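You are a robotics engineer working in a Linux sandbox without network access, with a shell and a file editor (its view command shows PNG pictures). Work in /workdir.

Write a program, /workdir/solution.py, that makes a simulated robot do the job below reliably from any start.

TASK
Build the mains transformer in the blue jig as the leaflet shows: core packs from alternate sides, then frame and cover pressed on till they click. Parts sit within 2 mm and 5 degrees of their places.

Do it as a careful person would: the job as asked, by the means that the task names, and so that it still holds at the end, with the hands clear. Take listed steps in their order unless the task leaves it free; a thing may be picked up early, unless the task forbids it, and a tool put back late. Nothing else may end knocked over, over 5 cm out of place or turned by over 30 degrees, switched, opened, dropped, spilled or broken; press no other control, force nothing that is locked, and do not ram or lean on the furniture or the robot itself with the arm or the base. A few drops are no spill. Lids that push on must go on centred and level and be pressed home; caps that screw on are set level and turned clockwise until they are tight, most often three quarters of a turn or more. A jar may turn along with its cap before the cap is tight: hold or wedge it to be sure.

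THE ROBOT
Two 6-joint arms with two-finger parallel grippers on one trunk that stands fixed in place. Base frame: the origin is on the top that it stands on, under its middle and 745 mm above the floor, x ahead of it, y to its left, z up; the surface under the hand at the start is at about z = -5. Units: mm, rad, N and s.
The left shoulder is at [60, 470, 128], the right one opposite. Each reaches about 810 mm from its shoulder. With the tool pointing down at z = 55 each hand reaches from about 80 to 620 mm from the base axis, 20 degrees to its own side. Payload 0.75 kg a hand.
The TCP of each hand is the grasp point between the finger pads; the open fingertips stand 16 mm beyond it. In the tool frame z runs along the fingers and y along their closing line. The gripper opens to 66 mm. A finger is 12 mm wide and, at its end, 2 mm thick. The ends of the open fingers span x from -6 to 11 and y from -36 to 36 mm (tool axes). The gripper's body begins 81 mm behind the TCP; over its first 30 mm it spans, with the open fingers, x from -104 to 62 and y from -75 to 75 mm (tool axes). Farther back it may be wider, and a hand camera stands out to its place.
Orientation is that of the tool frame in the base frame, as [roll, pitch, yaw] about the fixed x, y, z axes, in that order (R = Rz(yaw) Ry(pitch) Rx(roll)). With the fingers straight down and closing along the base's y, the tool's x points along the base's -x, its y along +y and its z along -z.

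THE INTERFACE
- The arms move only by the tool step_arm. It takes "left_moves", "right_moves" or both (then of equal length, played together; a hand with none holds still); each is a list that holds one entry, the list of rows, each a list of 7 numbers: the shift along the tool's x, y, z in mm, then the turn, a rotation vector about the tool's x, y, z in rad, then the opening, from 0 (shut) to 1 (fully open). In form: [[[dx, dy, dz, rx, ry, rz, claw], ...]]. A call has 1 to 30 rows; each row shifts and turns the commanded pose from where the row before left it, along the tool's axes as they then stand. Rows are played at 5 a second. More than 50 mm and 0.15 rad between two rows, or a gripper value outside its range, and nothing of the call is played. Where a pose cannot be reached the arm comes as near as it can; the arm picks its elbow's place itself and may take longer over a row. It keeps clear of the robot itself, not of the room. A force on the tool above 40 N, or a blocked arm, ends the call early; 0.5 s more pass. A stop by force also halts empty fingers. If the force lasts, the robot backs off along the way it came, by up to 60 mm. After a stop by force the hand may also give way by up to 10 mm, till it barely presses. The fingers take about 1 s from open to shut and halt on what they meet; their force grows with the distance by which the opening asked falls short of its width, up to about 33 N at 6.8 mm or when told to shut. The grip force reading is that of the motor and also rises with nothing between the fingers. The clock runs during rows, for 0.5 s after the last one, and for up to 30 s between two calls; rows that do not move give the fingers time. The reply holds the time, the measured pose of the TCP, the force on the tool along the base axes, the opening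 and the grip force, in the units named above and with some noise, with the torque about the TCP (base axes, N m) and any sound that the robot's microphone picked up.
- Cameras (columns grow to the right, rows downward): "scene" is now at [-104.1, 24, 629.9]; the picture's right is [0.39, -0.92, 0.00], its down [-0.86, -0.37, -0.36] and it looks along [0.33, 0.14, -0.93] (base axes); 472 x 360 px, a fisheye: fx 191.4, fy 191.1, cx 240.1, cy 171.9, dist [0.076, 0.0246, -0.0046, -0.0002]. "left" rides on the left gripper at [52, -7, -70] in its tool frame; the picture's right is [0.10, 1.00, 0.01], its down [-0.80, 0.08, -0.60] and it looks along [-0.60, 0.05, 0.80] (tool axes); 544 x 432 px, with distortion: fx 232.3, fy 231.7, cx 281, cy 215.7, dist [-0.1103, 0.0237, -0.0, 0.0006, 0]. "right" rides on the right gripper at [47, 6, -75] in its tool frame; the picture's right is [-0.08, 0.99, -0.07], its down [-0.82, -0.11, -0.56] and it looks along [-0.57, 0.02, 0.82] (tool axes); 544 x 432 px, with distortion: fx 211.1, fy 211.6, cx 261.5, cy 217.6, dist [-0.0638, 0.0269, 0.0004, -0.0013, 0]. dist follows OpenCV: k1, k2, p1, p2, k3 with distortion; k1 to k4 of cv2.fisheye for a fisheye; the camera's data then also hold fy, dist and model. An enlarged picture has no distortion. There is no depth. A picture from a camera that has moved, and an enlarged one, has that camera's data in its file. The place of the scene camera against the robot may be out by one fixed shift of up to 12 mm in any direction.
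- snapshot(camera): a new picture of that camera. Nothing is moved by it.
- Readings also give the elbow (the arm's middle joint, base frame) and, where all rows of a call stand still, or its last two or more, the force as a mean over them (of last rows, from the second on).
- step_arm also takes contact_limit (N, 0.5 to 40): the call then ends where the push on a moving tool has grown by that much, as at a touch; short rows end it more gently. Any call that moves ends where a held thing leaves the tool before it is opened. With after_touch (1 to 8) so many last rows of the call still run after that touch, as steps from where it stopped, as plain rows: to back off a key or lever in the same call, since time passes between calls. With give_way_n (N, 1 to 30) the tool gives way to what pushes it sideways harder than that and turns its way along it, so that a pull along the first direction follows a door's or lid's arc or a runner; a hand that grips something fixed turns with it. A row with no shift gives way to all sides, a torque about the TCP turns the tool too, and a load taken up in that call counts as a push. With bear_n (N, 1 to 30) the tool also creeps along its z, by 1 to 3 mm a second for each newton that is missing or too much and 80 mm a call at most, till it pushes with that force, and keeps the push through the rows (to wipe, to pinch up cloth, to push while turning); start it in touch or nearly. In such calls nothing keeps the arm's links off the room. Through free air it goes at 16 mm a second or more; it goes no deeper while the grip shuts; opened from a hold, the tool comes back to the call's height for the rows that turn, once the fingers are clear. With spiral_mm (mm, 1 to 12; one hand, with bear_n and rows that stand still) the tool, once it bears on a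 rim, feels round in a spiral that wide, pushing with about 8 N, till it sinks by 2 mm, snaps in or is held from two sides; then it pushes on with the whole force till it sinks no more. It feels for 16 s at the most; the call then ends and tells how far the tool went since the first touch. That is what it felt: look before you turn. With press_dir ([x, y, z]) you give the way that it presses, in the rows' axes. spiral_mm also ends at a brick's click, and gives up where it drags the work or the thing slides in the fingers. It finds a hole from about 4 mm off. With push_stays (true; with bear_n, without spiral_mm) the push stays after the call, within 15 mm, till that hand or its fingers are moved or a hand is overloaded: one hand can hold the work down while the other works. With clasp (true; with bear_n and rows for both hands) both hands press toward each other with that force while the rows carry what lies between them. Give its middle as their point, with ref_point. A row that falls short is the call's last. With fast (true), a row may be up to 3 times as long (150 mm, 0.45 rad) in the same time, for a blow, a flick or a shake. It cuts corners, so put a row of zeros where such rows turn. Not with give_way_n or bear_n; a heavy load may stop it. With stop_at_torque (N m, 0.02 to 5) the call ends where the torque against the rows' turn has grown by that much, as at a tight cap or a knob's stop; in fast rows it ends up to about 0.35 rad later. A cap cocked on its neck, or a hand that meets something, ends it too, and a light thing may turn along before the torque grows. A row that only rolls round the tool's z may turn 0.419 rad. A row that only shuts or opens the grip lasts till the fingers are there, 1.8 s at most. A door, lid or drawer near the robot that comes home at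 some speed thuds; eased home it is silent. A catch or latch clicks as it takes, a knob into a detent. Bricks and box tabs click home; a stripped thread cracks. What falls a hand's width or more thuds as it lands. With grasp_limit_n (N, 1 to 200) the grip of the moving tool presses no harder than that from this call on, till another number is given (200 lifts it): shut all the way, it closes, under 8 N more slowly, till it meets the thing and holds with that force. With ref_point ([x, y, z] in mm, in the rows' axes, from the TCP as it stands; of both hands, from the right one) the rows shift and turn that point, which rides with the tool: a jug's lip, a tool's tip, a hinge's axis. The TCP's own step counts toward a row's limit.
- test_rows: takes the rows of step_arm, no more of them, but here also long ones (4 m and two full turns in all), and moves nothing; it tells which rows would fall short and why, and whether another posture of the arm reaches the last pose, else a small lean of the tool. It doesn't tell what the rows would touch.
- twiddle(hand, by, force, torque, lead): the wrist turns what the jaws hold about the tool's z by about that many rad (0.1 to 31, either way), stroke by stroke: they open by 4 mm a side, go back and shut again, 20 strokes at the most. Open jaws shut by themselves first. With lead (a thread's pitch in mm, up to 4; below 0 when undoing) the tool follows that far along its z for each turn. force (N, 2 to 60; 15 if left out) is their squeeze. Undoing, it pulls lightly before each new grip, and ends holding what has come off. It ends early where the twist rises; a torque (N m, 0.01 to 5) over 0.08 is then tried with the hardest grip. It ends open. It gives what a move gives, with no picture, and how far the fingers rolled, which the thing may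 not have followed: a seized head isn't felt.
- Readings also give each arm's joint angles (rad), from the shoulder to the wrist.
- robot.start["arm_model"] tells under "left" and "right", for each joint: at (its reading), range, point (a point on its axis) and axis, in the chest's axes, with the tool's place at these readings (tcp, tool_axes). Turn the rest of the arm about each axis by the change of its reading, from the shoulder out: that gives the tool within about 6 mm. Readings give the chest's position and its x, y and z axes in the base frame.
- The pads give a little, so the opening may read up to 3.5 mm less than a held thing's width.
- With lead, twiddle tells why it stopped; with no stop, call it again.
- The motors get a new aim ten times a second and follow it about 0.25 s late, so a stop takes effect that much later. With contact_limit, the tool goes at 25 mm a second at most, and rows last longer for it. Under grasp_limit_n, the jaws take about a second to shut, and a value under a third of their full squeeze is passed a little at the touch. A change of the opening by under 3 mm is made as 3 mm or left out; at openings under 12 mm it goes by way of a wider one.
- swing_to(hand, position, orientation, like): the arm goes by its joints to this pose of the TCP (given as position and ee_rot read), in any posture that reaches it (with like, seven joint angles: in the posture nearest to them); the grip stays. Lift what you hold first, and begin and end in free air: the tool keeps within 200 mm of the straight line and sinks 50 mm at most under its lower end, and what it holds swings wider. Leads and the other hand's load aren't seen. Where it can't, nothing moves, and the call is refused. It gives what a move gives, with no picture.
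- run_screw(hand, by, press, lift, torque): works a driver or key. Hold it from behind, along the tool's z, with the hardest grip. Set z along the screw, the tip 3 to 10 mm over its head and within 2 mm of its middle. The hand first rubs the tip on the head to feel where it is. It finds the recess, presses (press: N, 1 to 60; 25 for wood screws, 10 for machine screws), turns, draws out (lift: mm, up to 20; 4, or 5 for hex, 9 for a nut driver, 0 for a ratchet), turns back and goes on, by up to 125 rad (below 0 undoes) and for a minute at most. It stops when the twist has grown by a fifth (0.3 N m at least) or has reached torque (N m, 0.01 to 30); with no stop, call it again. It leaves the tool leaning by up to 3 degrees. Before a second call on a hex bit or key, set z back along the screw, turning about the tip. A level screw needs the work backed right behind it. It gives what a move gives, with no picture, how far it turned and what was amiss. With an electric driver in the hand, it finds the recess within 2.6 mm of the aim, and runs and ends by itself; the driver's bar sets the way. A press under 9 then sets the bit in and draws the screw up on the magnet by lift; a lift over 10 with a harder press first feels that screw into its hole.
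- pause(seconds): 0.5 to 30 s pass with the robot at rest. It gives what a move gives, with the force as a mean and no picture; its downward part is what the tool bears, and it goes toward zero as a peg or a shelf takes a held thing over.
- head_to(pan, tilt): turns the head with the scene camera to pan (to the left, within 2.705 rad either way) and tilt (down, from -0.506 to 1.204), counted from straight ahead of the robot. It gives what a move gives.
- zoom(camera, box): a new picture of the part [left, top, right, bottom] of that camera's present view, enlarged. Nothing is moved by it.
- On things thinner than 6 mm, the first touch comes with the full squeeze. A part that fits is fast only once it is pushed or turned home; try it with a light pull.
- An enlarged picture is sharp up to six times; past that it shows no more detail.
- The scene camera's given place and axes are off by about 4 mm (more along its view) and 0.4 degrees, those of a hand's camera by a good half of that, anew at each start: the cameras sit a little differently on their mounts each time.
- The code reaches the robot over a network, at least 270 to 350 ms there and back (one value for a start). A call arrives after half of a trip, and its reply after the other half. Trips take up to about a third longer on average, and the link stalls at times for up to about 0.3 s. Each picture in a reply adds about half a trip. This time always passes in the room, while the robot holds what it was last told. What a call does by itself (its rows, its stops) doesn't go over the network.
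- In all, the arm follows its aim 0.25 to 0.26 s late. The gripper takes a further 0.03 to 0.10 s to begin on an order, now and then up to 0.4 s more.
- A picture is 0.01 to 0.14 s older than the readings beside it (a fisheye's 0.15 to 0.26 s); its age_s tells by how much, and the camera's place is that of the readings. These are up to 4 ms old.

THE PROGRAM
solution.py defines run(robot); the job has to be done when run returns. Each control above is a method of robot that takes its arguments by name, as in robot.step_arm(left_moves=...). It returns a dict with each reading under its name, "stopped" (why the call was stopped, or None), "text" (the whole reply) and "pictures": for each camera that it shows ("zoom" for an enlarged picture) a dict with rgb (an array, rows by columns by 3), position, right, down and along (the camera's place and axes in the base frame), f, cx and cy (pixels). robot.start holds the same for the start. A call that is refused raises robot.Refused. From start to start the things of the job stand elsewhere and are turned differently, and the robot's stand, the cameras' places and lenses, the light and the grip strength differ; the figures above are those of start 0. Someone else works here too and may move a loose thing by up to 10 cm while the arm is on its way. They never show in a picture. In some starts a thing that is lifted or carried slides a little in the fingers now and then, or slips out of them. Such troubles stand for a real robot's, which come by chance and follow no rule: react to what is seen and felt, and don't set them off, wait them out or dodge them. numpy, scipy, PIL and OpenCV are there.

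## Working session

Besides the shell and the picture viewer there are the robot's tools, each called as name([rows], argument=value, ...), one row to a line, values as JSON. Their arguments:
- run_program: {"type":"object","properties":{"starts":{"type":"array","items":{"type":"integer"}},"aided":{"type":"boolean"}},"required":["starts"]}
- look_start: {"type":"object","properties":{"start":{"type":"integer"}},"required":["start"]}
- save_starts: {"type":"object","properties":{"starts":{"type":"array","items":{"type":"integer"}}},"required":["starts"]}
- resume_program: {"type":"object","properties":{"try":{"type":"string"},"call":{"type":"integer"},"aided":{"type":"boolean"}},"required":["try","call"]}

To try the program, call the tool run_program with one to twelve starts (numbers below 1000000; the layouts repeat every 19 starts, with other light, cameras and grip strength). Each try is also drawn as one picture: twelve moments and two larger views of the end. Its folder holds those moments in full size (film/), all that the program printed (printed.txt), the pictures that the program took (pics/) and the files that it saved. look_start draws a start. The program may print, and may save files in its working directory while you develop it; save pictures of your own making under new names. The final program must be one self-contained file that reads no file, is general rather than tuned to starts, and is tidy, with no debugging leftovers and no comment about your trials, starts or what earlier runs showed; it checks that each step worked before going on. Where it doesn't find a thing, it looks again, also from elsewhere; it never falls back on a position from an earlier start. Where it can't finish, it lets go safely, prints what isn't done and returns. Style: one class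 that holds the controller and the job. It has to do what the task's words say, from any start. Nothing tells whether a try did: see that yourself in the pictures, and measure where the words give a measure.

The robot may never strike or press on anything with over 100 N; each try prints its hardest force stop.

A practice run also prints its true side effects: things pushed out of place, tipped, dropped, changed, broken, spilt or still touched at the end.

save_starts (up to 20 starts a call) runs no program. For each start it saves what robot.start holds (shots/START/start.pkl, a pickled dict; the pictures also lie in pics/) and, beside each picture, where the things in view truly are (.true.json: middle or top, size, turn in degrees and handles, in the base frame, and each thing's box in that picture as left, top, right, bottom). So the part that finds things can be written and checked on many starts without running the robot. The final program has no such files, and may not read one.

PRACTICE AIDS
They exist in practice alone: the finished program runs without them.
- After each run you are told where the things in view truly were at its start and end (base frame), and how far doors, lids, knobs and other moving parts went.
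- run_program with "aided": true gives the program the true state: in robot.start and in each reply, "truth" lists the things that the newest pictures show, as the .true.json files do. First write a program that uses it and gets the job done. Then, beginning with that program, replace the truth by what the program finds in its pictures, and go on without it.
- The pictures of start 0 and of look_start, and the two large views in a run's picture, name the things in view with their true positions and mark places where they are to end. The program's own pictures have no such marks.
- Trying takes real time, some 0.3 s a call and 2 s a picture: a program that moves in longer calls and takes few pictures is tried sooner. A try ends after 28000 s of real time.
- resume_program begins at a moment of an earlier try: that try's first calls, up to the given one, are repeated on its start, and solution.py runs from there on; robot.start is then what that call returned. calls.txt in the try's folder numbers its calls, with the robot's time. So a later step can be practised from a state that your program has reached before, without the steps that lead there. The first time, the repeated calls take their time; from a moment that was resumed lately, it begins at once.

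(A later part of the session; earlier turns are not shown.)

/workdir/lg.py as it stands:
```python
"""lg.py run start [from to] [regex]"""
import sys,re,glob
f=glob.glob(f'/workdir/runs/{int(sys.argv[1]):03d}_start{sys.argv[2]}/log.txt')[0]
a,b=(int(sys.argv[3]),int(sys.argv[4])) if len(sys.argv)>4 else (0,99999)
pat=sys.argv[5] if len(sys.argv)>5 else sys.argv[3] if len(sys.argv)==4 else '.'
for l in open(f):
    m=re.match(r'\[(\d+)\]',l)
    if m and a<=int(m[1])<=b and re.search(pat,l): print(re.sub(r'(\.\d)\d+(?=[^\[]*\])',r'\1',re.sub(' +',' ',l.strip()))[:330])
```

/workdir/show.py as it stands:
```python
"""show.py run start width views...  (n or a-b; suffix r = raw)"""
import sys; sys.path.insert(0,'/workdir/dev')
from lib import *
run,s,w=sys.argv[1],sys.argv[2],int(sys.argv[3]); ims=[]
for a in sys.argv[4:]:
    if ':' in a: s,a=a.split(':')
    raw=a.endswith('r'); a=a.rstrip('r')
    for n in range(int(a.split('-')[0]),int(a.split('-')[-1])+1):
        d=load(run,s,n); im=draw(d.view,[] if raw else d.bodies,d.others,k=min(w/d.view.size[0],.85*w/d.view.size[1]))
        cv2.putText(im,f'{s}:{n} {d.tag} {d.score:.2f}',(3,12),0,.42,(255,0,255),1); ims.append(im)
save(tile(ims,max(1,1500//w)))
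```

View /workdir/pics/m.png

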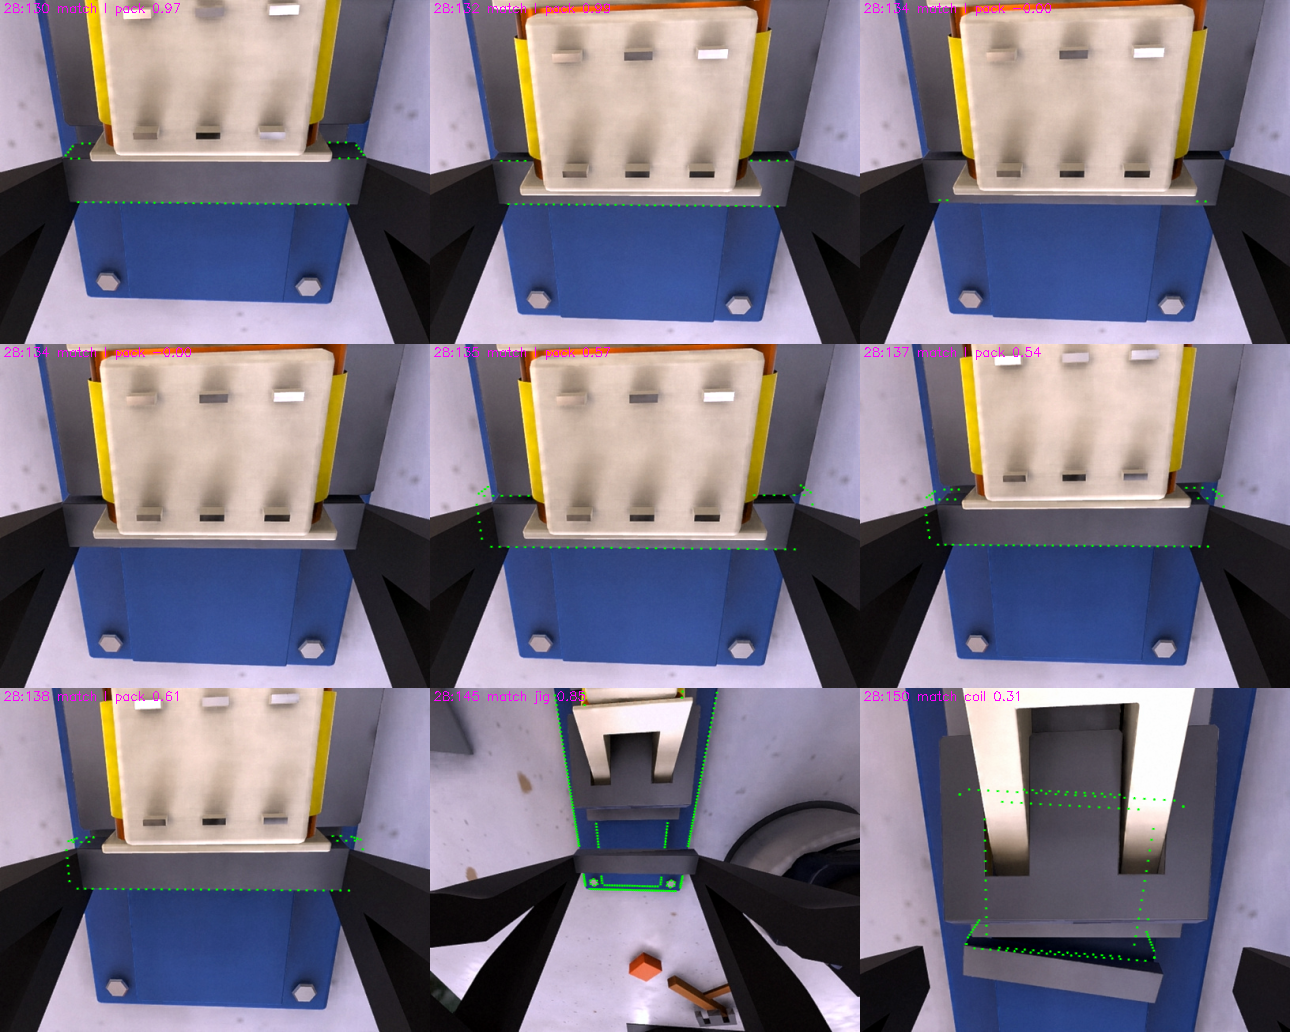

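```bash
cd /workdir && cat src/c_vision.py
```

```text
# ------------------------------------------------------------------ vision

BINS = 12


def project(picture, points):
    """Pixels of points given in the camera's own frame, with its distortion."""
    x, y, z = np.moveaxis(np.asarray(points, float), -1, 0)
    k = picture.get("dist")
    if picture.get("model") == "fisheye":
        radius = np.hypot(x, y) + 1e-9
        angle = np.arctan2(radius, z)
        gain = angle * np.polyval([*k[::-1], 1], angle ** 2) / radius
    else:
        gain = 1 / np.maximum(z, 1.0)
        if k is not None:
            square = np.minimum((x * x + y * y) * gain ** 2, 4)
            gain = gain * (1 + k[0] * square + k[1] * square ** 2)
    return np.stack([picture["f"] * gain * x + picture["cx"],
                     picture.get("fy", picture["f"]) * gain * y + picture["cy"]], -1)


def camera_pose(picture):
    u, _, v = np.linalg.svd(np.array([picture[k] for k in ("right", "down", "along")]).T)
    return frame(u @ v, picture["position"])


def make_view(picture, pose):
    """A picture without distortion, and the pose of its camera."""
    tone = np.log(picture["rgb"].astype(np.float32) + 25)
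    grey = tone.mean(2, keepdims=True)
    return View(picture, pose, picture["f"], np.array(tone.shape[1::-1]),
                cv2.GaussianBlur(grey + 1.6 * (tone - grey), (0, 0), 0.8), {})


def pixels(view, points):
    return project(view.picture, apply(inv(view.pose), points))


def depth(view, points):
    return (points - view.pose[:3, 3]) @ view.pose[:3, 2]


def density(view, body):
    """Pixels to a mm at the body."""
    return view.f / max(depth(view, middle(body)), 40)


def inside(view, uv, border=3):
    return ((uv > border) & (uv < view.size - 1 - border)).all(-1)


def colours(view, points):
    uv = pixels(view, points)
    uv = np.round(uv[inside(view, uv, 0)]).astype(int)
    return view.picture["rgb"][uv[:, 1], uv[:, 0]].astype(float)


def across(view, points, tangents):
    """Pixels, unit normals in the picture, and pixels to a mm along each edge."""
    uv = pixels(view, points)
    along = pixels(view, points + 0.1 * tangents) - uv
    length = norms(along) + 1e-9
    return uv, along[:, ::-1] * [-1, 1] / length[:, None], 10 * length


def outline(view, body, others=(), clip=True, apart=0.0):
    """Points and tangents of the body's edges that the camera can see past the others.

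    Creases that run within apart (pixels) of a contour are left out.
    """
    eye = view.pose[:3, 3]
    points, tangents, keep = edges(body, eye)
    sight = (points - eye) / norms(points - eye)[:, None]
    keep &= (depth(view, points) > 15) & (inside(view, pixels(view, points)) | (not clip))
    keep &= np.abs((sight * tangents).sum(1)) < 0.97
    for other, grow in [(body, -0.05)] + [(b, b.shape.halo) for b in others]:
        keep[keep] = ~hides(other, eye, points[keep], grow)
    points, tangents, sight = points[keep], tangents[keep], sight[keep]
    if not (apart and len(points)):
        return points, tangents
    crease = hides(body, eye, points + 0.8 * sight, -0.02)
    uv, normals, stretch = across(view, points, tangents)
    to = uv[~crease] - uv[crease][:, None]
    normal = normals[crease][:, None]
    beside = ((np.abs((normals[~crease] * normal).sum(2)) > 0.95)
              & (np.abs((to * normal).sum(2)) < apart)
              & (np.abs((to[..., ::-1] * normal) @ [1, -1]) < 1.5 * stretch[crease, None] + 1))
    crease[crease] = beside.any(1)
    return points[~crease], tangents[~crease]


def crossings(view, uv, normals, stretch, reach):
    """Offsets (pixels) and strengths (0 to 1) of the picture's edges along each normal."""
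    steps = np.arange(-reach - 2, reach + 3, dtype=np.float32)
    along = normals[:, ::-1] * [1, -1] * np.clip(0.45 * stretch, 0.8, 3.5)[:, None]
    profile = 0
    for tap in range(-2, 3):
        grid = (uv + tap * along)[:, None] + steps[:, None] * normals[:, None]
        profile = profile + cv2.remap(view.tone, grid.astype(np.float32), None,
                                      cv2.INTER_LINEAR, borderMode=cv2.BORDER_REPLICATE)
    slope = norms(profile[:, 2:] - profile[:, :-2]) / 10
    base = cv2.morphologyEx(slope, cv2.MORPH_OPEN, np.ones((1, 9), np.uint8))[:, 1:-1]
    before, here, after = slope[:, :-2], slope[:, 1:-1], slope[:, 2:]
    peak = (here > before) & (here >= after)
    rise = (here - 0.7 * base) ** 2
    offsets = peak * 0.5 * (after - before) / (np.abs(2 * here - before - after) + 1e-9)
    return steps[2:-2] + offsets, peak * rise / (rise + 0.012 ** 2)


def edge_maps(view, shrink):
    """For each direction, how strongly an edge of it passes each coarse pixel."""
    if shrink not in view.maps:
        tone = cv2.GaussianBlur(view.tone, (0, 0), 1.0 if shrink > 2 else 0.6)
        gx, gy = cv2.Sobel(tone, cv2.CV_32F, 1, 0) / 8, cv2.Sobel(tone, cv2.CV_32F, 0, 1) / 8
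        xx, yy, xy = (gx * gx).sum(2), (gy * gy).sum(2), (gx * gy).sum(2)
        slope, angle = np.sqrt(xx + yy), 0.5 * np.arctan2(2 * xy, xx - yy)
        rows, cols = np.indices(slope.shape, np.float32)
        near, far = [[cv2.remap(slope, cols + d * np.cos(angle), rows + d * np.sin(angle),
                                cv2.INTER_LINEAR, borderMode=cv2.BORDER_REPLICATE)
                      for d in both(step)] for step in (1.6, 4.0)]
        rise = np.maximum(slope - np.minimum(*far), 0) ** 2
        strength = (slope >= np.maximum(*near)) * rise / (rise + 0.008 ** 2)
        width, height = view.size // shrink
        maps = []
        for way in np.arange(BINS, dtype=np.float32) * np.float32(np.pi / BINS):
            thin = strength * np.exp(9 * (np.cos(2 * (angle - way)) - 1))
            thick = cv2.dilate(thin, np.ones((shrink | 1, shrink | 1), np.uint8))
            small = cv2.resize(thick[:height * shrink, :width * shrink], (width, height),
                               interpolation=cv2.INTER_AREA)
            maps.append(cv2.GaussianBlur(small, (0, 0), 0.7))
        view.maps[shrink] = np.array(maps)
    return view.maps[shrink]


def sweep(view, guesses, others, reach, keep=3, cell=1.0, apart=3.0, least=0.0):
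    """Slides each guess across the picture by up to reach (mm); gives the best bodies."""
    fine = density(view, guesses[0])
    shrink = int(np.clip(round(fine * cell), 1, 8))
    span = int(np.ceil(reach * fine / shrink))
    maps = np.pad(edge_maps(view, shrink), ((0, 0), (2 * span, 2 * span), (2 * span, 2 * span)))
    found = []
    for body in guesses:
        points, tangents = outline(view, body, others, clip=False)
        if len(points) < 8:
            continue
        pick = slice(None, None, max(1, len(points) // 120))
        uv, normals, _ = across(view, points[pick], tangents[pick])
        ways = np.round(np.arctan2(normals[:, 1], normals[:, 0]) * BINS / np.pi).astype(int) % BINS
        total = np.zeros((2 * span + 1, 2 * span + 1), np.float32)
        for (col, row), way in zip(np.floor((uv + 0.5) / shrink).astype(int) + span, ways):
            if 0 <= col < maps.shape[2] - 2 * span and 0 <= row < maps.shape[1] - 2 * span:
                total += maps[way, row:row + 2 * span + 1, col:col + 2 * span + 1]
        stride = view.pose[:3, :2] * shrink * depth(view, points).mean() / view.f
        for _ in range(2):
            row, col = np.unravel_index(total.argmax(), total.shape)
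            found.append((total[row, col] / len(uv),
                          moved(body, frame(at=stride @ [col - span, row - span]))))
            total[max(row - 2, 0):row + 3, max(col - 2, 0):col + 3] = 0
    best = []
    for score, body in sorted(found, key=lambda item: -item[0]):
        if len(best) == keep or score < least:
            break
        if all(np.abs(corners(body) - corners(b)).max() > apart for b in best):
            best.append(body)
    return best


def spread(place, height, tilt, yaw, scale=1e-5):
    """The covariance of a pose (three shifts, three turns) and of its scale."""
    return np.diag(np.square([place, place, height, tilt, tilt, yaw, scale]))


def fit(view, body, others, doubt, prior=None, reach=2.0):
    """Fits a body to the edges in a view; doubt is the covariance of the prior pose."""
    prior = body if prior is None else placed(body, prior)
    stiffness = np.linalg.inv(doubt)
    for wide, narrow in ((reach, reach / 2), (reach / 2, reach / 5), (reach / 5, 0)):
        points, tangents = outline(view, body, others, apart=2.5 + 1.5 * wide * density(view, body))
        if len(points) < 8:
            return Fit(body, 0.0, stiffness)
        uv, normals, stretch = across(view, points, tangents)
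        local = apply(inv(view.pose), points)
        fine = view.f / local[:, 2]
        slant = -(normals * local[:, :2]).sum(1) / local[:, 2]
        pull = (np.c_[normals, slant] * fine[:, None]) @ view.pose[:3, :3].T
        lever = points - body.pose[:3, 3]
        rates = np.c_[pull, np.cross(lever, pull), (lever * pull).sum(1)]
        offsets, strengths = crossings(view, uv, normals, stretch,
                                       int(np.clip(2.2 * wide * np.median(fine), 6, 60)))
        share = np.clip(stretch / fine, 0.2, 1)
        strayed = np.r_[gap(prior.pose, body.pose), np.log(body.scale / prior.scale)]
        step = np.zeros(7)
        for blur in np.linspace(wide, narrow, 8):
            sigma = np.hypot(0.7, (0.6 * blur + 0.12) * fine)
            miss = offsets - (rates @ step)[:, None]
            likely = strengths * np.exp(-0.5 * (miss / sigma[:, None]) ** 2)
            mass = likely.sum(1)
            weight = share * mass / (mass + 0.25) / sigma ** 2
            information = (rates.T * weight) @ rates
            drive = rates.T @ (weight * (likely * miss).sum(1) / (mass + 1e-9))
            step += np.linalg.solve(information + stiffness, drive - stiffness @ (strayed + step))
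        body = Body(body.shape, nudged(body.pose, step), body.scale * np.exp(step[6]))
    return Fit(body, np.average(likely.max(1), weights=share), information)
```

```bash
cd /workdir && python lg.py 36 2 75 260 | grep -v 'CHECKP\|scan' | cut -c1-220 | head -70
```

```text
[75] found I pack 0.936 [304.4 121.1 15.5] 87.949 [-0. -0. 1.]
[75] found I pack 0.870 [346.6 192.6 15.5] 144.337 [-0. 0. 1.]
[75] found I pack 0.869 [343.5 85.6 15.5] 144.748 [ 0. -0. 1.]
[75] found I pack 0.754 [403.9 156.2 15.5] 55.983 [-0. -0. 1.]
[80] plan 4.050 left [ 17.3 343.3 -1.8] [0. 0.8 0.4] 17 [ 75. 105. -1.8]
[84] V29 match coil 0.936 [ 1.4 -5.7 1.6 0.1 -0.0 0.4 ]
[88] V30 match coil 0.919 [ 0.3 0.5 -0.4 0.1 -0.1 -0. ]
[90] settle 2 [-1.0 0.0 0.9 0.1 0.3 -0.0] None
[93] settle 2 [-0.5 -0.6 0.6 -0.0 -0.0 -0.2] None
[94] closed 25.300 25.885 32.800 [-0.6 -0.2 0.9]
[97] V31 match coil 0.940 [-0.3 0.3 0.0 0.1 0.2 0.4]
[97] berth 2.618 [ 75. 105. 24.2] [0. 0. 1.]
[98] TXT step_arm ['stopped in row 8 (left hand): the held thing left the tool; the commanded pose is now the measured one']
[98] MISHAP stopped in row 8 (left hand): the held thing left the tool; the commanded pose is now the measured one
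[144] found coil 0.691 [ 82.2 254.8 11.5] -142.862 [-1. -0. 0.]
[144] plan 4.774 left [103.0 270.6 11.5] [-0.5 0. -0.8] 12 [ 75. 105. -1.8]
[148] V49 match coil 0.705 [-0.8 0.7 1.6 -0.1 0.9 -0.4]
[148] V50 match frame 0.811 [ 2.1 -4.0 -1.3 0.2 -0.0 -0.0]
[148] V51 match coil 0.682 [ 0.0 -0.3 -0.0 -0.1 0.5 -0.1]
[148] V52 match coil 0.781 [ 0.2 -0.0 -0.5 0.3 -0.1 -0.1]
[148] plan 7.144 left [ 62.9 242.1 12.8] [ 0.7 -0. 0.7] 11 [ 75. 105. -1.8]
[152] V53 match coil 0.787 [-2.0 0.3 -0.5 0.4 0.1 -0.2]
[152] V54 match frame 0.891 [-2.5 0.3 1.9 0.0 0.2 0.5]
[152] V55 match coil 0.879 [-0.2 0.1 -0.1 0.0 -0.0 -0.1]
[152] V56 match coil 0.871 [-0.5 -0.2 -0.0 0.1 -0.0 -0.1]
[152] plan 6.966 left [ 61.2 242.3 12.4] [-0.7 0. -0.7] 11 [ 75. 105. -1.8]
[156] V57 match coil 0.823 [ 0.1 0.2 0.1 -0.0 -0.0 0.0]
[156] V58 match frame 0.871 [ 0.1 -0.2 -0.8 -0.4 -0.3 0.0]
[156] V59 match coil 0.819 [ 0.0 0.0 0.0 0. -0.0 0.0]
[156] V60 match coil 0.680 [-0.0 -0.0 -0.1 -0.1 0.1 0.0]
[156] plan 6.498 left [ 61.3 242.6 12.5] [-0.6 0. -0.7] 11 [ 75. 105. -1.8]
[160] V61 match coil 0.793 [ 0.0 -0. 0.2 0.1 0.1 0.0]
[160] V62 match frame 0.928 [ 0.1 -0.0 0.1 -0.1 -0.1 0.0]
[160] V63 match coil 0.788 [-0.0 0.0 -0.0 0.0 0.0 -0. ]
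[160] V64 match coil 0.713 [-0.2 -0.0 -0.4 -0.1 0.3 0.0]
[164] V65 match coil 0.533 [-1.8 -4.0 -0.2 -0.1 -0.5 0.7]
[239] found coil 0.669 [-254.2 376.7 29.1] -98.228 [-0.3 0.8 -0.4]
[239] plan 11.147 left [-232.0 383.1 41.3 ] [-0.6 0. 0.7] 11 [101.1 105. 11.0]
[242] TXT step_arm ["left hand out of reach, approached as far as the arm can: row 5 (row 5: the arm would meet the robot's body; short by 3.0 mm and 0.1 rad)"]
[242] MISHAP a pose was out of reach
[244] plan 11.177 left [-232.0 383.1 41.3 ] [ 0.6 0. -0.7] 10 [101.1 105. 11.0]
[248] V93 match coil 0.463 [ 1.0 1.1 0.7 3.2 -0.9 0.3]
```

```bash
cd /workdir && python lg.py 36 4 'plan|MISHAP|RESULT|pinched|TRUE|seen|slide' | cut -c1-230 | awk -F'[][]' '$2>370' | head -90
```

```text
[371] pinched 43.865 [0.5 0.5 1.2]
[377] RESULT 0 coil [-0.2 0.2 0.2 -0.4 0.0 -0.2]
[378] RESULT 3 E pack [ 0.4 -0.0 -0.1 0.2 0.2 0. ]
[379] RESULT 4 I pack [-0.3 0.2 0.1 0.0 -0.8 0.1]
[379] TRUE ma 98,-81,44 y-99 t0 | e- 99,-77,37 y-99 t0 | st 95,-97,37 y-99 t0 | e- 98,-84,30 y81 t0 | st 101,-64,30 y-99 t0
[379] plan 0.004 right [ -97.7 -267.0 10.3] [-1. 0. -0.] 26 None
[416] slide 0.000 [-28.4 0.2 1.3 0.2 -0.3 -0.1] [-0.3, 1.1, -1.5]
[417] slide 0.000 [-20.7 -0.4 2.0 -0.0 -0.3 -0.2] [-0.3, -5.6, -0.2]
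[418] slide 0.000 [-13.4 0.2 1.9 0.1 -0.1 -0.2] [-0.7, -5.9, -0.6]
[419] slide 0.000 [-6.0 -0.3 1.9 -0.1 -0.2 -0.0] [-0.7, -6.7, -0.7]
[420] slide 0.000 [-0.2 0.3 2.2 -0.0 -0.3 -0.0] [-0.3, -5.7, -0.3]
[430] seen [ 0.2 0.5 0.7 -0.2 -0.3 -0.2]
[436] RESULT 0 coil [ 0.2 0.4 0.4 -0.2 -0.0 -0.3]
[437] RESULT 5 E pack [ 0.2 0.3 -0.1 -0.2 -0.4 -0.0]
[437] TRUE ma 98,-80,44 y-99 t0 | e- 99,-76,37 y-99 t0 | st 95,-97,37 y-99 t0 | e- 98,-84,30 y81 t0 | e- 97,-84,45 y81 t0
[437] plan 0.200 left [ 32.6 116.5 10.2] [-1. 0. -0.] 37 None
[465] slide 0.000 [-4.6 -0.0 2.1 -0.0 -0.1 -0.0] [-0.3, -2.3, -1.9]
[466] slide 0.000 [-0.2 -0.0 2.5 -0.0 -0.1 0.0] [0.3, 11.0, -1.0]
[471] seen [ 0.2 0.1 -0.4 -0.0 1.4 0.2]
[477] RESULT 0 coil [ 0.6 0.3 -0.0 -0.2 -0.1 -0.3]
[478] RESULT 5 E pack [-0.8 0.0 -0.0 -0.3 -0.1 1.0]
[479] RESULT 6 I pack [ 0.3 0.5 -0.3 0.0 1.3 0.1]
[494] pinched 43.868 [ 0.6 -0.3 0.4 ]
[500] RESULT 0 coil [ 0.4 -0. -0.0 -0.6 -0.1 -0.1]
[501] RESULT 5 E pack [ 0.5 -0.0 -0.6 -0.4 -0.0 0.1 ]
[502] RESULT 6 I pack [-0.5 0.4 -0.1 0.0 1.3 0.2]
[502] TRUE ma 98,-80,44 y-99 t0 | e- 99,-76,37 y-99 t0 | st 95,-98,37 y-99 t0 | e- 98,-84,30 y81 t0 | st 102,-63,45 y-99 t0 | e- 98,-83,45 y81 t0 | st 101,-63,30 y-99 t0
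[502] plan 5.346 right [ -53.7 -335.3 10.1] [-1. 0. -0.] 16 [ 285. -105. -3.2]
[528] plan 1.448 left [ 284.7 -105.2 -2.3] [-0.9 0. -0.2 ] 27 None
[570] slide 0.000 [-27.5 -0.3 0.2 -0.1 0.1 0.0] [-0.4, 4.0, -1.8]
[571] slide 0.000 [-22.6 1.6 1.2 0.1 0.6 0.0] [-1.2, 14.7, 2.0]
[572] slide 0.000 [-18.0 2.1 4.5 0.2 0.4 -0.0] [-1.0, 17.0, 6.1]
[573] slide 0.000 [-10.1 2.5 8.7 0.4 -0.5 0.2 ] [-0.2, 15.0, 7.8]
[574] slide 0.000 [-2.3 3.1 6.7 0.4 -0.6 0.3] [0.6, 13.9, 5.6]
[575] slide 0.200 [ 0.1 3.4 7.3 0.2 -0.4 0.2] [-0.3, 10.8, 5.9]
[585] seen [ 1.2 3.2 8.0 0.2 -3.4 0.4]
[585] slide 0.000 [ 1.2 3.2 8.0 0.2 -3.4 0.4] [0.3, 3.1, 3.3]
[595] seen [ 0.7 1.9 8.2 0.1 -2.5 0.0]
[595] slide 0.000 [ 0.7 1.9 8.2 0.1 -2.5 0.0] [0.2, 6.1, 1.3]
[605] seen [ 1.3 1.8 8.4 0.2 -1.6 -0.1 ]
[605] MISHAP the E pack would not go home
[622] slide 0.000 [-27.8 -0.1 0.5 -0.1 -0.4 -0.0] [0.1, -1.4, -1.9]
[623] slide 0.000 [-20.2 0.0 1.7 0.1 0.0 0.0] [0.1, 9.9, 0.9]
[624] slide 0.000 [-12.6 1.1 1.5 0.1 -0. 0.1 ] [0.6, 10.7, -0.3]
[625] slide 0.000 [-5.2 1.6 2.6 0.2 -0.0 0.0] [-1.4, 12.6, 0.0]
[626] slide 0.000 [-0.0 1.5 3.8 0.2 -0.3 0.1] [0.3, 11.6, 0.5]
[636] seen [ 0.3 0.4 1.5 -0.1 0.0 0.0]
[636] slide 0.000 [ 0.3 0.4 1.5 -0.1 0.0 0.0] [-0.9, 0.6, -0.4]
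[646] seen [ 1.2 0.8 1.7 0.2 -0.0 0.0]
[646] slide 0.000 [ 1.2 0.8 1.7 0.2 -0.0 0.0] [0.0, -7.2, 1.3]
[656] seen [ 0.5 0.2 1.4 0.0 -0.0 0.1 ]
[663] TRUE ma 96,-97,42 y-99 t59 | e- 98,-84,43 y-99 t22 | st 92,-126,30 y-99 t0 | e- 95,-105,30 y81 t0 | e- 97,-91,48 y-99 t22 | st 99,-92,58 y-99 t31 | st 101,-63,30 y-98 t0
[663] MISHAP the E pack does not sit in its place
[664] plan 0.917 left [102.0 -78.1 48.8] [-1. 0. -0.] 33 None
[681] plan 5.659 right [ 90.7 -158.1 17.0] [-0.9 0. 0.3 ] 16 [ 207.0 -183.1 -2.3]
[709] plan 2.185 right [ 207.0 -181.2 -2.4] [ 1. -0. -0.] 20 None
[736] slide 0.000 [-27.9 0.1 0.9 0.0 0.3 0.0] [0.9, 2.6, -0.8]
[737] slide 0.000 [-22.3 -0.5 3.6 -0.1 0.8 -0.1] [2.2, 9.3, -2.0]
[738] slide 0.000 [-17.1 -0.3 4.9 -0.2 0.9 0.2] [1.4, 8.0, -0.4]
[739] slide 0.200 [-13.2 -0.5 7.0 -0.0 1.3 0.1] [1.4, 6.3, 1.2]
[740] slide 0.440 [-14.2 -0.4 5.9 -0.1 1.5 0.1] [-0.5, 0.8, 1.2]
[741] slide 0.728 [-15.2 -0.3 5.2 -0.2 1.5 0.1] [0.0, -1.4, 1.2]
[742] slide 1.074 [-15.7 0.0 4.7 -0.1 1.5 0.0] [-0.4, -2.1, 0.5]
[743] slide 1.488 [-15.4 -0.0 4.7 -0.2 1.4 0.1] [-0.2, -2.4, 1.3]
[744] slide 1.986 [-15.4 -0.2 4.6 -0.2 1.3 0.1] [0.4, -0.1, 2.4]
[745] slide 2.583 [-15.2 -0.2 4.7 -0.1 1.2 0.1] [0.5, -0.4, 2.8]
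[750] seen [-15.3 -0.2 4.5 -0.2 0.9 0.0]
[750] MISHAP the E pack would not go home
[771] slide 0.000 [-27.9 -0.1 1.9 0.0 0.7 -0.0] [-0.8, 0.3, -0.4]
[772] slide 0.000 [-22.4 -0.9 3.4 -0.2 0.8 -0.1 ] [1.2, 7.8, -2.1]
[773] slide 0.200 [-19. -0.8 6.0 -0.3 1.4 -0.1] [1.4, 10.2, -0.3]
[774] slide 0.440 [-19.6 -0.1 5.1 -0.2 1.5 -0.0] [0.9, -0.1, 1.0]
[775] slide 0.728 [-20.3 -0.5 4.0 -0.2 1.7 -0.0] [0.8, 2.1, 0.3]
[776] slide 1.074 [-20.7 -0.1 3.8 -0.0 1.8 -0.0] [0.6, 1.2, -0.4]
[777] slide 1.488 [-19.1 0.3 4.4 0.0 0.6 -0.1] [-1.0, -6.0, 0.2]
[778] slide 1.986 [-19.4 -0.6 3.5 -0.1 0.5 0.1] [-0.1, -1.3, -0.5]
[779] slide 2.583 [-19.1 -0.1 3.4 -0.0 0.5 -0.1] [-0.6, 0.5, -0.1]
[784] seen [-18.7 -0.1 3.3 -0.5 -0.1 -0.1 ]
[784] MISHAP the E pack would not go home
[800] plan 2.185 right [ 207.4 -182.5 -2.4] [ 1. -0. -0.] 15 None
[836] slide 0.000 [-27.6 0.2 1.6 0.4 0.2 0.1 ] [-0.1, -0.1, -0.6]
[837] slide 0.000 [-20.4 0.6 1.7 -0.2 0.2 0.1] [1.0, 8.0, -3.0]
[838] slide 0.000 [-15.1 -0.0 3.2 -0.2 0.7 0.0] [2.3, 9.2, -2.0]
[839] slide 0.000 [-8.6 -0.8 1.6 -0.2 0.6 -0.0] [2.2, 7.9, -2.7]
[840] slide 0.000 [-0.2 0.2 2.0 -0.0 0.0 -0.0] [0.6, 2.0, -2.8]
[850] seen [ 0.1 -0.2 0.8 -0.2 -0.2 -0.3]
[857] TRUE ma 96,-96,42 y-99 t61 | e- 98,-83,43 y-98 t23 | e- 95,-108,30 y82 t0 | e- 96,-95,48 y-99 t35 | st 98,-95,59 y-99 t29 | e- 104,-35,30 y-94 t0 | st 101,-66,30 y-93 t0
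[857] MISHAP the E pack does not sit in its place
[858] plan 1.418 left [101.3 -77.7 48.0] [-1. 0. -0.] 33 None
[878] plan 1.358 left [107.0 -36.9 25.1] [-1. 0. -0.] 30 None
```

```bash
cd /workdir && python lg.py 36 4 540 625 | grep -v 'CHECKP\|scan' | cut -c1-180; awk '$1>=566 && $1<=576 {print $1,$2,"q",$5,$6,$7,$8,$9,$10,"bias",$23,$24,$25,$26,$27,$28,"e",$29,$30,$31}' runs/036_start4/moves.txt
```

```text
[540] settle 1 [-1.0 0.3 0.1 0.0 0.1 0.0] None
[544] settle 2 [-0.2 -0.6 -0.3 0.0 0.2 -0.0] None
[545] closed 49.400 49.988 32.800 [-0.2 0.0 -1.1]
[548] V150 match E pack 0.954 [ 0.2 -0.3 -0.4 -0.2 -0.0 0.0]
[551] V151 match E pack 0.895 [ 0.2 -0.1 -0.1 -0.1 -0.0 0.1]
[553] V152 match jig 0.938 [-0.1 -0.0 -0.1 -0.0 0.2 -0.0]
[555] settle 1 [-1.0 -0.5 -1.3 0.0 0.2 0.1] None
[557] V153 match E pack 0.932 [-0.0 0. 0.2 0.2 0. -0.1]
[559] V154 match jig 0.938 [-0.0 0.0 0.1 0.0 0.0 -0.0]
[567] settle 7 [ 0.2 -0.0 0.5 -0.1 -0.1 -0.1] None
[570] settle 3 [ 0.3 0.1 0.0 -0.1 -0.1 -0.0] (0, 0, -0.1)
[570] slide 0.000 [-27.5 -0.3 0.2 -0.1 0.1 0.0] [-0.4, 4.0, -1.8]
[571] slide 0.000 [-22.6 1.6 1.2 0.1 0.6 0.0] [-1.2, 14.7, 2.0]
[572] slide 0.000 [-18.0 2.1 4.5 0.2 0.4 -0.0] [-1.0, 17.0, 6.1]
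[573] slide 0.000 [-10.1 2.5 8.7 0.4 -0.5 0.2 ] [-0.2, 15.0, 7.8]
[574] slide 0.000 [-2.3 3.1 6.7 0.4 -0.6 0.3] [0.6, 13.9, 5.6]
[575] slide 0.200 [ 0.1 3.4 7.3 0.2 -0.4 0.2] [-0.3, 10.8, 5.9]
[581] settle 5 [-3. 1.6 -7.3 0.4 0.1 -0.2] (0, 0, -0.3)
[583] V155 match E pack 0.892 [ 0.0 -0.2 0.7 -2.9 0.4 0.1]
[585] V156 match jig 0.613 [ 0.0 0.0 0.1 -0.1 0.1 -0.0]
[585] seen [ 1.2 3.2 8.0 0.2 -3.4 0.4]
[585] slide 0.000 [ 1.2 3.2 8.0 0.2 -3.4 0.4] [0.3, 3.1, 3.3]
[591] settle 5 [-1.7 1.8 -8.3 0.7 -0.0 0.0] (0, 0, -0.3)
[593] V157 match E pack 0.876 [ 0.2 0.2 0. -1.8 0.3 0.0]
[595] V158 match jig 0.636 [ 0.3 0.4 0.2 -0.1 0.1 -0.0]
[595] seen [ 0.7 1.9 8.2 0.1 -2.5 0.0]
[595] slide 0.000 [ 0.7 1.9 8.2 0.1 -2.5 0.0] [0.2, 6.1, 1.3]
[601] settle 5 [-1.9 1.6 -8.4 1.1 0.0 0.1] (0, 0, -0.3)
[603] V159 match E pack 0.835 [-0.4 -0.0 0.0 -0.6 0.1 0. ]
[605] V160 match jig 0.801 [-0.0 0.2 0. -0.0 0.1 -0.0]
[605] seen [ 1.3 1.8 8.4 0.2 -1.6 -0.1 ]
[605] MISHAP the E pack would not go home
[610] V161 match E pack 0.915 [ 0.0 -0.1 0.1 0.1 -0.0 -0.0]
[612] V162 match jig 0.823 [ 0.0 -0.1 -0.2 0.0 0.2 -0. ]
[613] settle 0 [-1.0 0.1 0.2 0.3 0.1 0.0] None
[615] V163 match E pack 0.910 [-0.2 -0. -0.0 -0.1 0.1 -0.0]
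[617] V164 match jig 0.911 [-0.2 0.0 0.1 0.1 0.1 -0.0]
[620] settle 3 [ 0.0 -0.2 0.9 0.3 -0.2 0.2] None
[622] settle 2 [ 0.1 -0.1 -0.2 0.3 -0.2 0.0] (0, 0, -0.1)
[622] slide 0.000 [-27.8 -0.1 0.5 -0.1 -0.4 -0.0] [0.1, -1.4, -1.9]
[623] slide 0.000 [-20.2 0.0 1.7 0.1 0.0 0.0] [0.1, 9.9, 0.9]
[624] slide 0.000 [-12.6 1.1 1.5 0.1 -0. 0.1 ] [0.6, 10.7, -0.3]
[625] slide 0.000 [-5.2 1.6 2.6 0.2 -0.0 0.0] [-1.4, 12.6, 0.0]
566 trim q -1.4562 0.4986 1.3962 -0.0607 1.0713 0.3504 bias -0.0014 0.0001 0.0015 -0.0048 -0.0042 0.0008 e 0.0438 1.1470 -0.2740
567 trim q -1.4556 0.4977 1.3981 -0.0622 1.0690 0.3517 bias -0.0014 0.0004 0.0015 -0.0047 -0.0052 0.0011 e -0.2880 0.0202 -0.5165
568 trimF q -1.4562 0.5026 1.3960 -0.0606 1.0701 0.3506 bias -0.0014 0.0004 0.0015 -0.0047 -0.0061 0.0022 e -0.1660 -0.2843 1.1379
569 trimF q -1.4563 0.5023 1.3969 -0.0604 1.0683 0.3503 bias -0.0014 0.0004 0.0015 -0.0047 -0.0061 0.0022 e -0.0724 -0.0601 0.7915
570 trimF q -1.4561 0.5017 1.3980 -0.0616 1.0670 0.3520 bias -0.0014 0.0004 0.0015 -0.0047 -0.0061 0.0022 e -0.2908 0.0134 -0.0273
571 glide q -1.4608 0.5259 1.3565 -0.0589 1.0815 0.3443 bias -0.0014 0.0004 0.0015 -0.0047 -0.0061 0.0022 e 2.0242 2.5153 0.7282
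572 glide q -1.4635 0.5424 1.3282 -0.0579 1.0932 0.3406 bias -0.0014 0.0004 0.0015 -0.0047 -0.0061 0.0022 e 2.6002 2.9301 4.0619
573 glide q -1.4659 0.5578 1.3017 -0.0570 1.1042 0.3372 bias -0.0014 0.0004 0.0015 -0.0047 -0.0061 0.0022 e 2.3938 -0.1585 8.2576
574 glide q -1.4700 0.5854 1.2539 -0.0555 1.1243 0.3314 bias -0.0014 0.0004 0.0015 -0.0047 -0.0061 0.0022 e 3.0345 -0.0707 6.1804
575 glide q -1.4711 0.5929 1.2407 -0.0551 1.1299 0.3299 bias -0.0014 0.0004 0.0015 -0.0047 -0.0061 0.0022 e 3.2624 -0.5595 6.8731
576 trimF q -1.4722 0.5967 1.2353 -0.0520 1.1360 0.3274 bias -0.0014 0.0004 0.0015 -0.0047 -0.0061 0.0022 e 3.1261 -1.0057 7.5131
```

```bash
cd /workdir && python show.py 36 4 490 153r 154 155r 156r 159r 163r
```

```text
(no output)
```

View /workdir/pics/m.png

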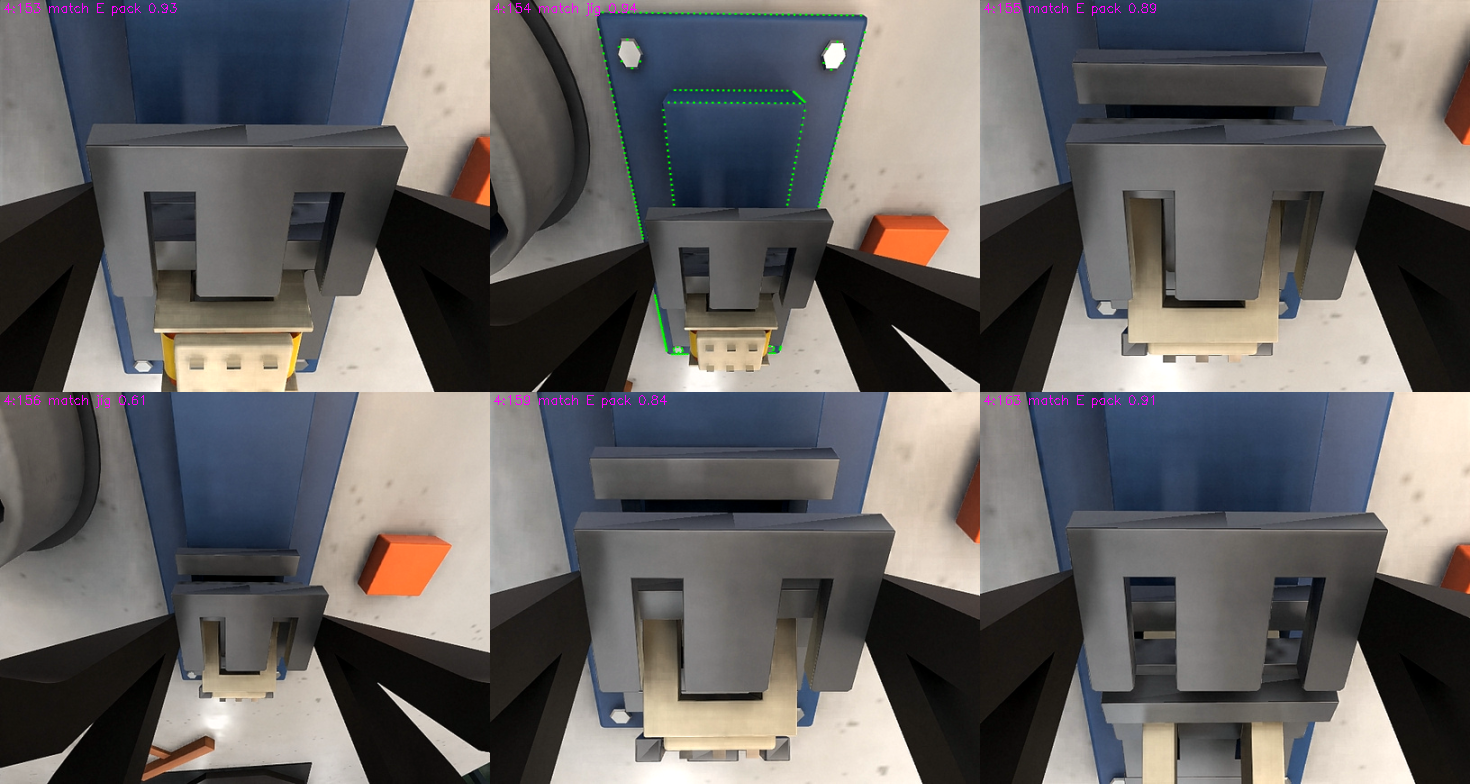

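```bash
cd /workdir && python lg.py 36 2 98 240 'scan' | cut -c1-60 | tr '\n' ';'; python show.py 36 2 370 32 34 35 49 52 55 56 61 65 65r 93 ; cat src/e_search.py
```

```text
[104] V32 scan 0.564;[108] V33 scan 0.150;[111] V34 scan 0.594;[114] V35 scan 0;[118] V36 scan 0;[119] V37 scan 0;[122] V38 scan 0;[125] V39 scan 0;[126] V40 scan 0;[129] V41 scan 0;[130] V42 scan 0;[133] V43 scan 0.211;[134] V44 scan 0;[137] V45 scan 0;[140] V46 scan 0;[141] V47 scan 0;[144] V48 scan 0.691;[168] V66 scan 0;[172] V67 scan 0.140;[175] V68 scan 0;[178] V69 scan 0;[182] V70 scan 0;[183] V71 scan 0;[186] V72 scan 0;[189] V73 scan 0;[190] V74 scan 0;[193] V75 scan 0;[194] V76 scan 0;[197] V77 scan 0.353;[198] V78 scan 0;[201] V79 scan 0;[204] V80 scan 0;[205] V81 scan 0;[208] V82 scan 0;[211] V83 scan 0.368;[214] V84 scan 0;[217] V85 scan 0;[220] V86 scan 0;[223] V87 scan 0;[226] V88 scan 0;[229] V89 scan 0;[232] V90 scan 0;[236] V91 scan 0;[239] V92 scan 0.669;# ------------------------------------------------------------------ search

UPRIGHT, LYING, LEANING = range(3)
FACES = [frame(), turn(x=np.pi / 2), turn(y=np.pi / 2), turn(x=np.pi),
         turn(x=-np.pi / 2), turn(y=-np.pi / 2)]


def table_plan(picture, xs, ys, height):
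    """The points of a level grid, and the logarithm of the picture's colour at each."""
    grid = block(xs, ys, [height])
    uv = project(picture, apply(inv(camera_pose(picture)), grid)).reshape(len(xs), -1, 2)
    rgb = cv2.remap(picture["rgb"], uv.astype(np.float32), None, cv2.INTER_LINEAR)
    return grid, np.log(rgb + 12.0)


def blue_slabs(picture, white, height, count=4):
    """Poses of the blue patches that come nearest to the jig in size."""
    line = np.arange(-700, 700, 5.0)
    grid, tone = table_plan(picture, line, line, height)
    red, green, blue = np.moveaxis(tone - white, 2, 0)
    blue = np.clip(np.minimum(blue - red, 2.5 * (blue - green)) * 6 - 0.9, 0, 1).astype(np.float32)
    blue[hides(POLE, picture["position"], grid).reshape(blue.shape)] = 0
    around, yaws = block(*[np.arange(-26, 27) * 5] * 2, [0]), np.arange(0, 180, 4) * DEG
    scores = []
    for yaw in yaws:
        out = (np.abs(apply(turn(z=-yaw), around)[:, :2]) - JIG.high[:2]).max(1).reshape(53, 53)
        inner, outer = out < 0, (out > 0) & (out < 25)
        scores.append(cv2.filter2D(blue, -1, inner / inner.sum() - outer / outer.sum()).ravel())
    best, which, slabs = np.max(scores, 0), np.argmax(scores, 0), []
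    for _ in range(count):
        k = best.argmax()
        slabs.append(flat(*grid[k], yaws[which[k]]))
        best[norms(grid - grid[k]) < 100] = -1
    return slabs


def match_leaflet(picture, table, towards):
    """How well the leaflet's print matches where it does best, facing a point, and its body."""
    spots = block(np.linspace(-208, 208, 27), np.linspace(6, 308, 21), [0])
    ink = np.zeros(len(spots))
    for x0, x1, y0, y1, dark in ((20, 175, 10, 80, 1), (78, 118, 22, 68, 0.4),
                                 (-178, -50, 15, 52, 1), (-210, -120, 217, 248, 1),
                                 (-212, 105, 286, 308, 0.4), (-105, 205, 200, 223, 0.4),
                                 (-208, 100, 103, 128, 0.4), (-135, -100, 52, 85, 0.6)):
        ink[((spots > (x0, y0, -1)) & (spots < (x1, y1, 1))).all(1)] = dark
    spots, back = apply(BOARD, spots), inv(camera_pose(picture)) @ shift(z=table)
    grey = -np.sqrt(picture["rgb"][..., :2].mean(2, dtype=np.float32))

    def match(places, yaw, scale, blurred, pick):
        local = (apply(back @ turn(z=yaw), spots[pick] * scale)
                 + (places @ back[:3, :2].T)[:, None])
        seen = cv2.remap(blurred, project(picture, local).astype(np.float32), None,
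                         cv2.INTER_LINEAR)
        seen, want = seen - seen.mean(1, keepdims=True), ink[pick] - ink[pick].mean()
        scores = seen @ want / (norm(want) * np.sqrt((seen ** 2 + 0.5).sum(1)))
        return scores.max(), *places[scores.argmax()], yaw, scale

    places = block(np.arange(-500, 700, 20), np.arange(-700, 700, 20), [0])[:, :2]
    facing = np.asarray(towards[:2]) - places
    coarse, fine = (cv2.GaussianBlur(grey, (0, 0), blur) for blur in (2.5, 1.2))
    found = []
    for yaw in np.arange(0, 360, 6) * DEG:
        faces = facing @ (np.sin(yaw), -np.cos(yaw)) > 0.3 * norms(facing)
        found.append(match(places[faces], yaw, 1.0, coarse, slice(None, None, 4)))
    found = sorted(found)[-6:]
    for step in (6, 4, 2):
        near = block(*[np.arange(-3, 4) * step] * 2, [0])[:, :2]
        found = [max(match(near + (x, y), yaw + k * step * DEG / 3, scale + m * step / 150,
                           fine, slice(None)) for k in range(-2, 3) for m in (-1, 0, 1))
                 for _, x, y, yaw, scale in found]
    score, x, y, yaw, scale = max(found)
    return score, Body(LEAFLET, flat(x, y, table, yaw), scale)


def hues(rgb, white):
    """For each hue that the parts have, which of the colours are of it."""
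    tone = np.log(rgb + 12) - white
    warm, red = tone[:, 0] - tone[:, 2], tone[:, 0] - tone[:, 1]
    return {"wood": warm > 0.3,
            "yellow": (warm > 0.3) & (red < 0.4 * warm),
            "orange": (warm > 0.5) & (red > 0.3 * warm),
            "grey": (np.abs(warm) < 0.3) & (np.abs(red) < 0.2) & (tone.mean(1) > -1.7)}


def hue_share(view, body, others, white):
    """The share of the body's visible patches that have its colour."""
    points = apply(body.pose, body.shape.patches * body.scale)
    for other in (body, *others):
        points = points[~hides(other, view.pose[:3, 3], points, -0.3)]
    rgb = colours(view, points)
    if len(rgb) < 2:
        return 0.7
    light = np.log(rgb + 12).mean(1)
    even = (np.abs(light - np.median(light)) < 0.2) | (body.shape.hue != "grey")
    return np.mean(hues(rgb, white)[body.shape.hue] & even)


def on_rest(view, pack, white):
    """Whether the wood of a rest shows right beside a pack."""
    xs, ys, _ = np.linspace(pack.shape.low - 6, pack.shape.high + 6, 16).T
    return hues(colours(view, apply(pack.pose, block(xs, ys, [0]))), white)["wood"].sum() > 5


def likeness(view, body, others):
    """How much the picture shows this body's edges, of every direction."""
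    points, tangents = outline(view, body, others, apart=2.5)
    if len(points) < 25:
        return 0.0
    offsets, strengths = crossings(view, *across(view, points, tangents), 6)
    width = np.hypot(0.9, 0.3 * density(view, body))
    hits = (strengths * np.exp(-0.5 * (offsets / width) ** 2)).max(1)
    along = np.abs(tangents @ body.pose[:3, :3]) > 0.9
    level = [hits[along[:, k]].mean() for k in range(3)
             if abs(body.pose[2, k]) < 0.7 and along[:, k].sum() > 3]
    return (hits.mean() + min(level, default=0)) / 2


def grounded(view, body, height):
    """The body, slid along the line of sight until its lowest point is at this height."""
    sight = middle(body) - view.pose[:3, 3]
    return moved(body, frame(at=sight * (height - corners(body)[:, 2].min()) / sight[2]))


def search(view, guesses, reach, others, white, rocking=False):
    """Looks for a body in one of these poses, shifted by up to reach; gives (likeness, body).

    A rocking body may lean otherwise than guessed, and lie higher or lower.
    """
    height = corners(guesses[0])[:, 2].min()
    rocks = block(*[(-0.12, 0, 0.12) if rocking else [0]] * 2, np.arange(-2, 3) * 2.5 * DEG)
    doubt = spread(10, 8 if rocking else 2, 0.1 if rocking else 0.005, 0.1,
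                   0.03 if is_rest(guesses[0].shape) else 1e-5)
    rivals = 7 if rocking or guesses[0].shape is I_PACK else 3
    for rough in sweep(view, guesses, (), reach, rivals, 1.7, 8, 0.18):
        nearby = [grounded(view, rocked(rough, rock), height + more)
                  for rock in rocks for more in ((-3, 5, 13) if rocking else [0])]
        for guess in sweep(view, nearby, others, 5, 1, 0.8):
            seen = fit(view, guess, others, doubt, reach=max(1.5, 2 / density(view, guess))).body
            shown = len(outline(view, seen, others)[0]) / (
                len(outline(view, seen, clip=False)[0]) + 1)
            colour = 0.3 + 0.7 * hue_share(view, seen, others, white)
            yield (likeness(view, seen, others) * colour * min(1, 0.3 + shown),
                   seen if rocking else grounded(view, levelled(seen), height))


def table_colour(rgb):
    """The logarithm of the table's colour in a picture that shows much of it."""
    rgb = rgb[::4, ::4].reshape(-1, 3).astype(float)
    order = np.argsort(rgb.min(1))
    return np.log(np.median(rgb[order[len(order) * 6 // 10:len(order) * 9 // 10]], 0) + 12)


def attitudes(shape, disorder):
    """The ways in which a shape may be turned.

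    By rising disorder: upright, level on any face that looks different, leaning on something.
    """
    faces = FACES[:4 if disorder > UPRIGHT and not (is_pack(shape) or is_rest(shape)) else 1]
    tilts = [frame()]
    if disorder == LEANING and shape is I_PACK:
        tilts += [turn(x=angle) for angle in (0.25, 0.5, 0.75, 1.0)]
    elif disorder == LEANING:
        tilts += [turn(angle * np.cos(way), angle * np.sin(way))
                  for angle in (0.3, 0.55, 0.8)[:3 if shape is E_PACK else 2]
                  for way in np.arange(0, 360, 45) * DEG]
    poses = [tilt @ face for tilt in tilts for face in faces]
    return [turn(z=yaw * DEG) @ pose for pose in poses for yaw in np.arange(
        0, 180 if shape is not E_PACK and abs(pose[2, 2]) > 0.99 else 360, 7.5)]
```

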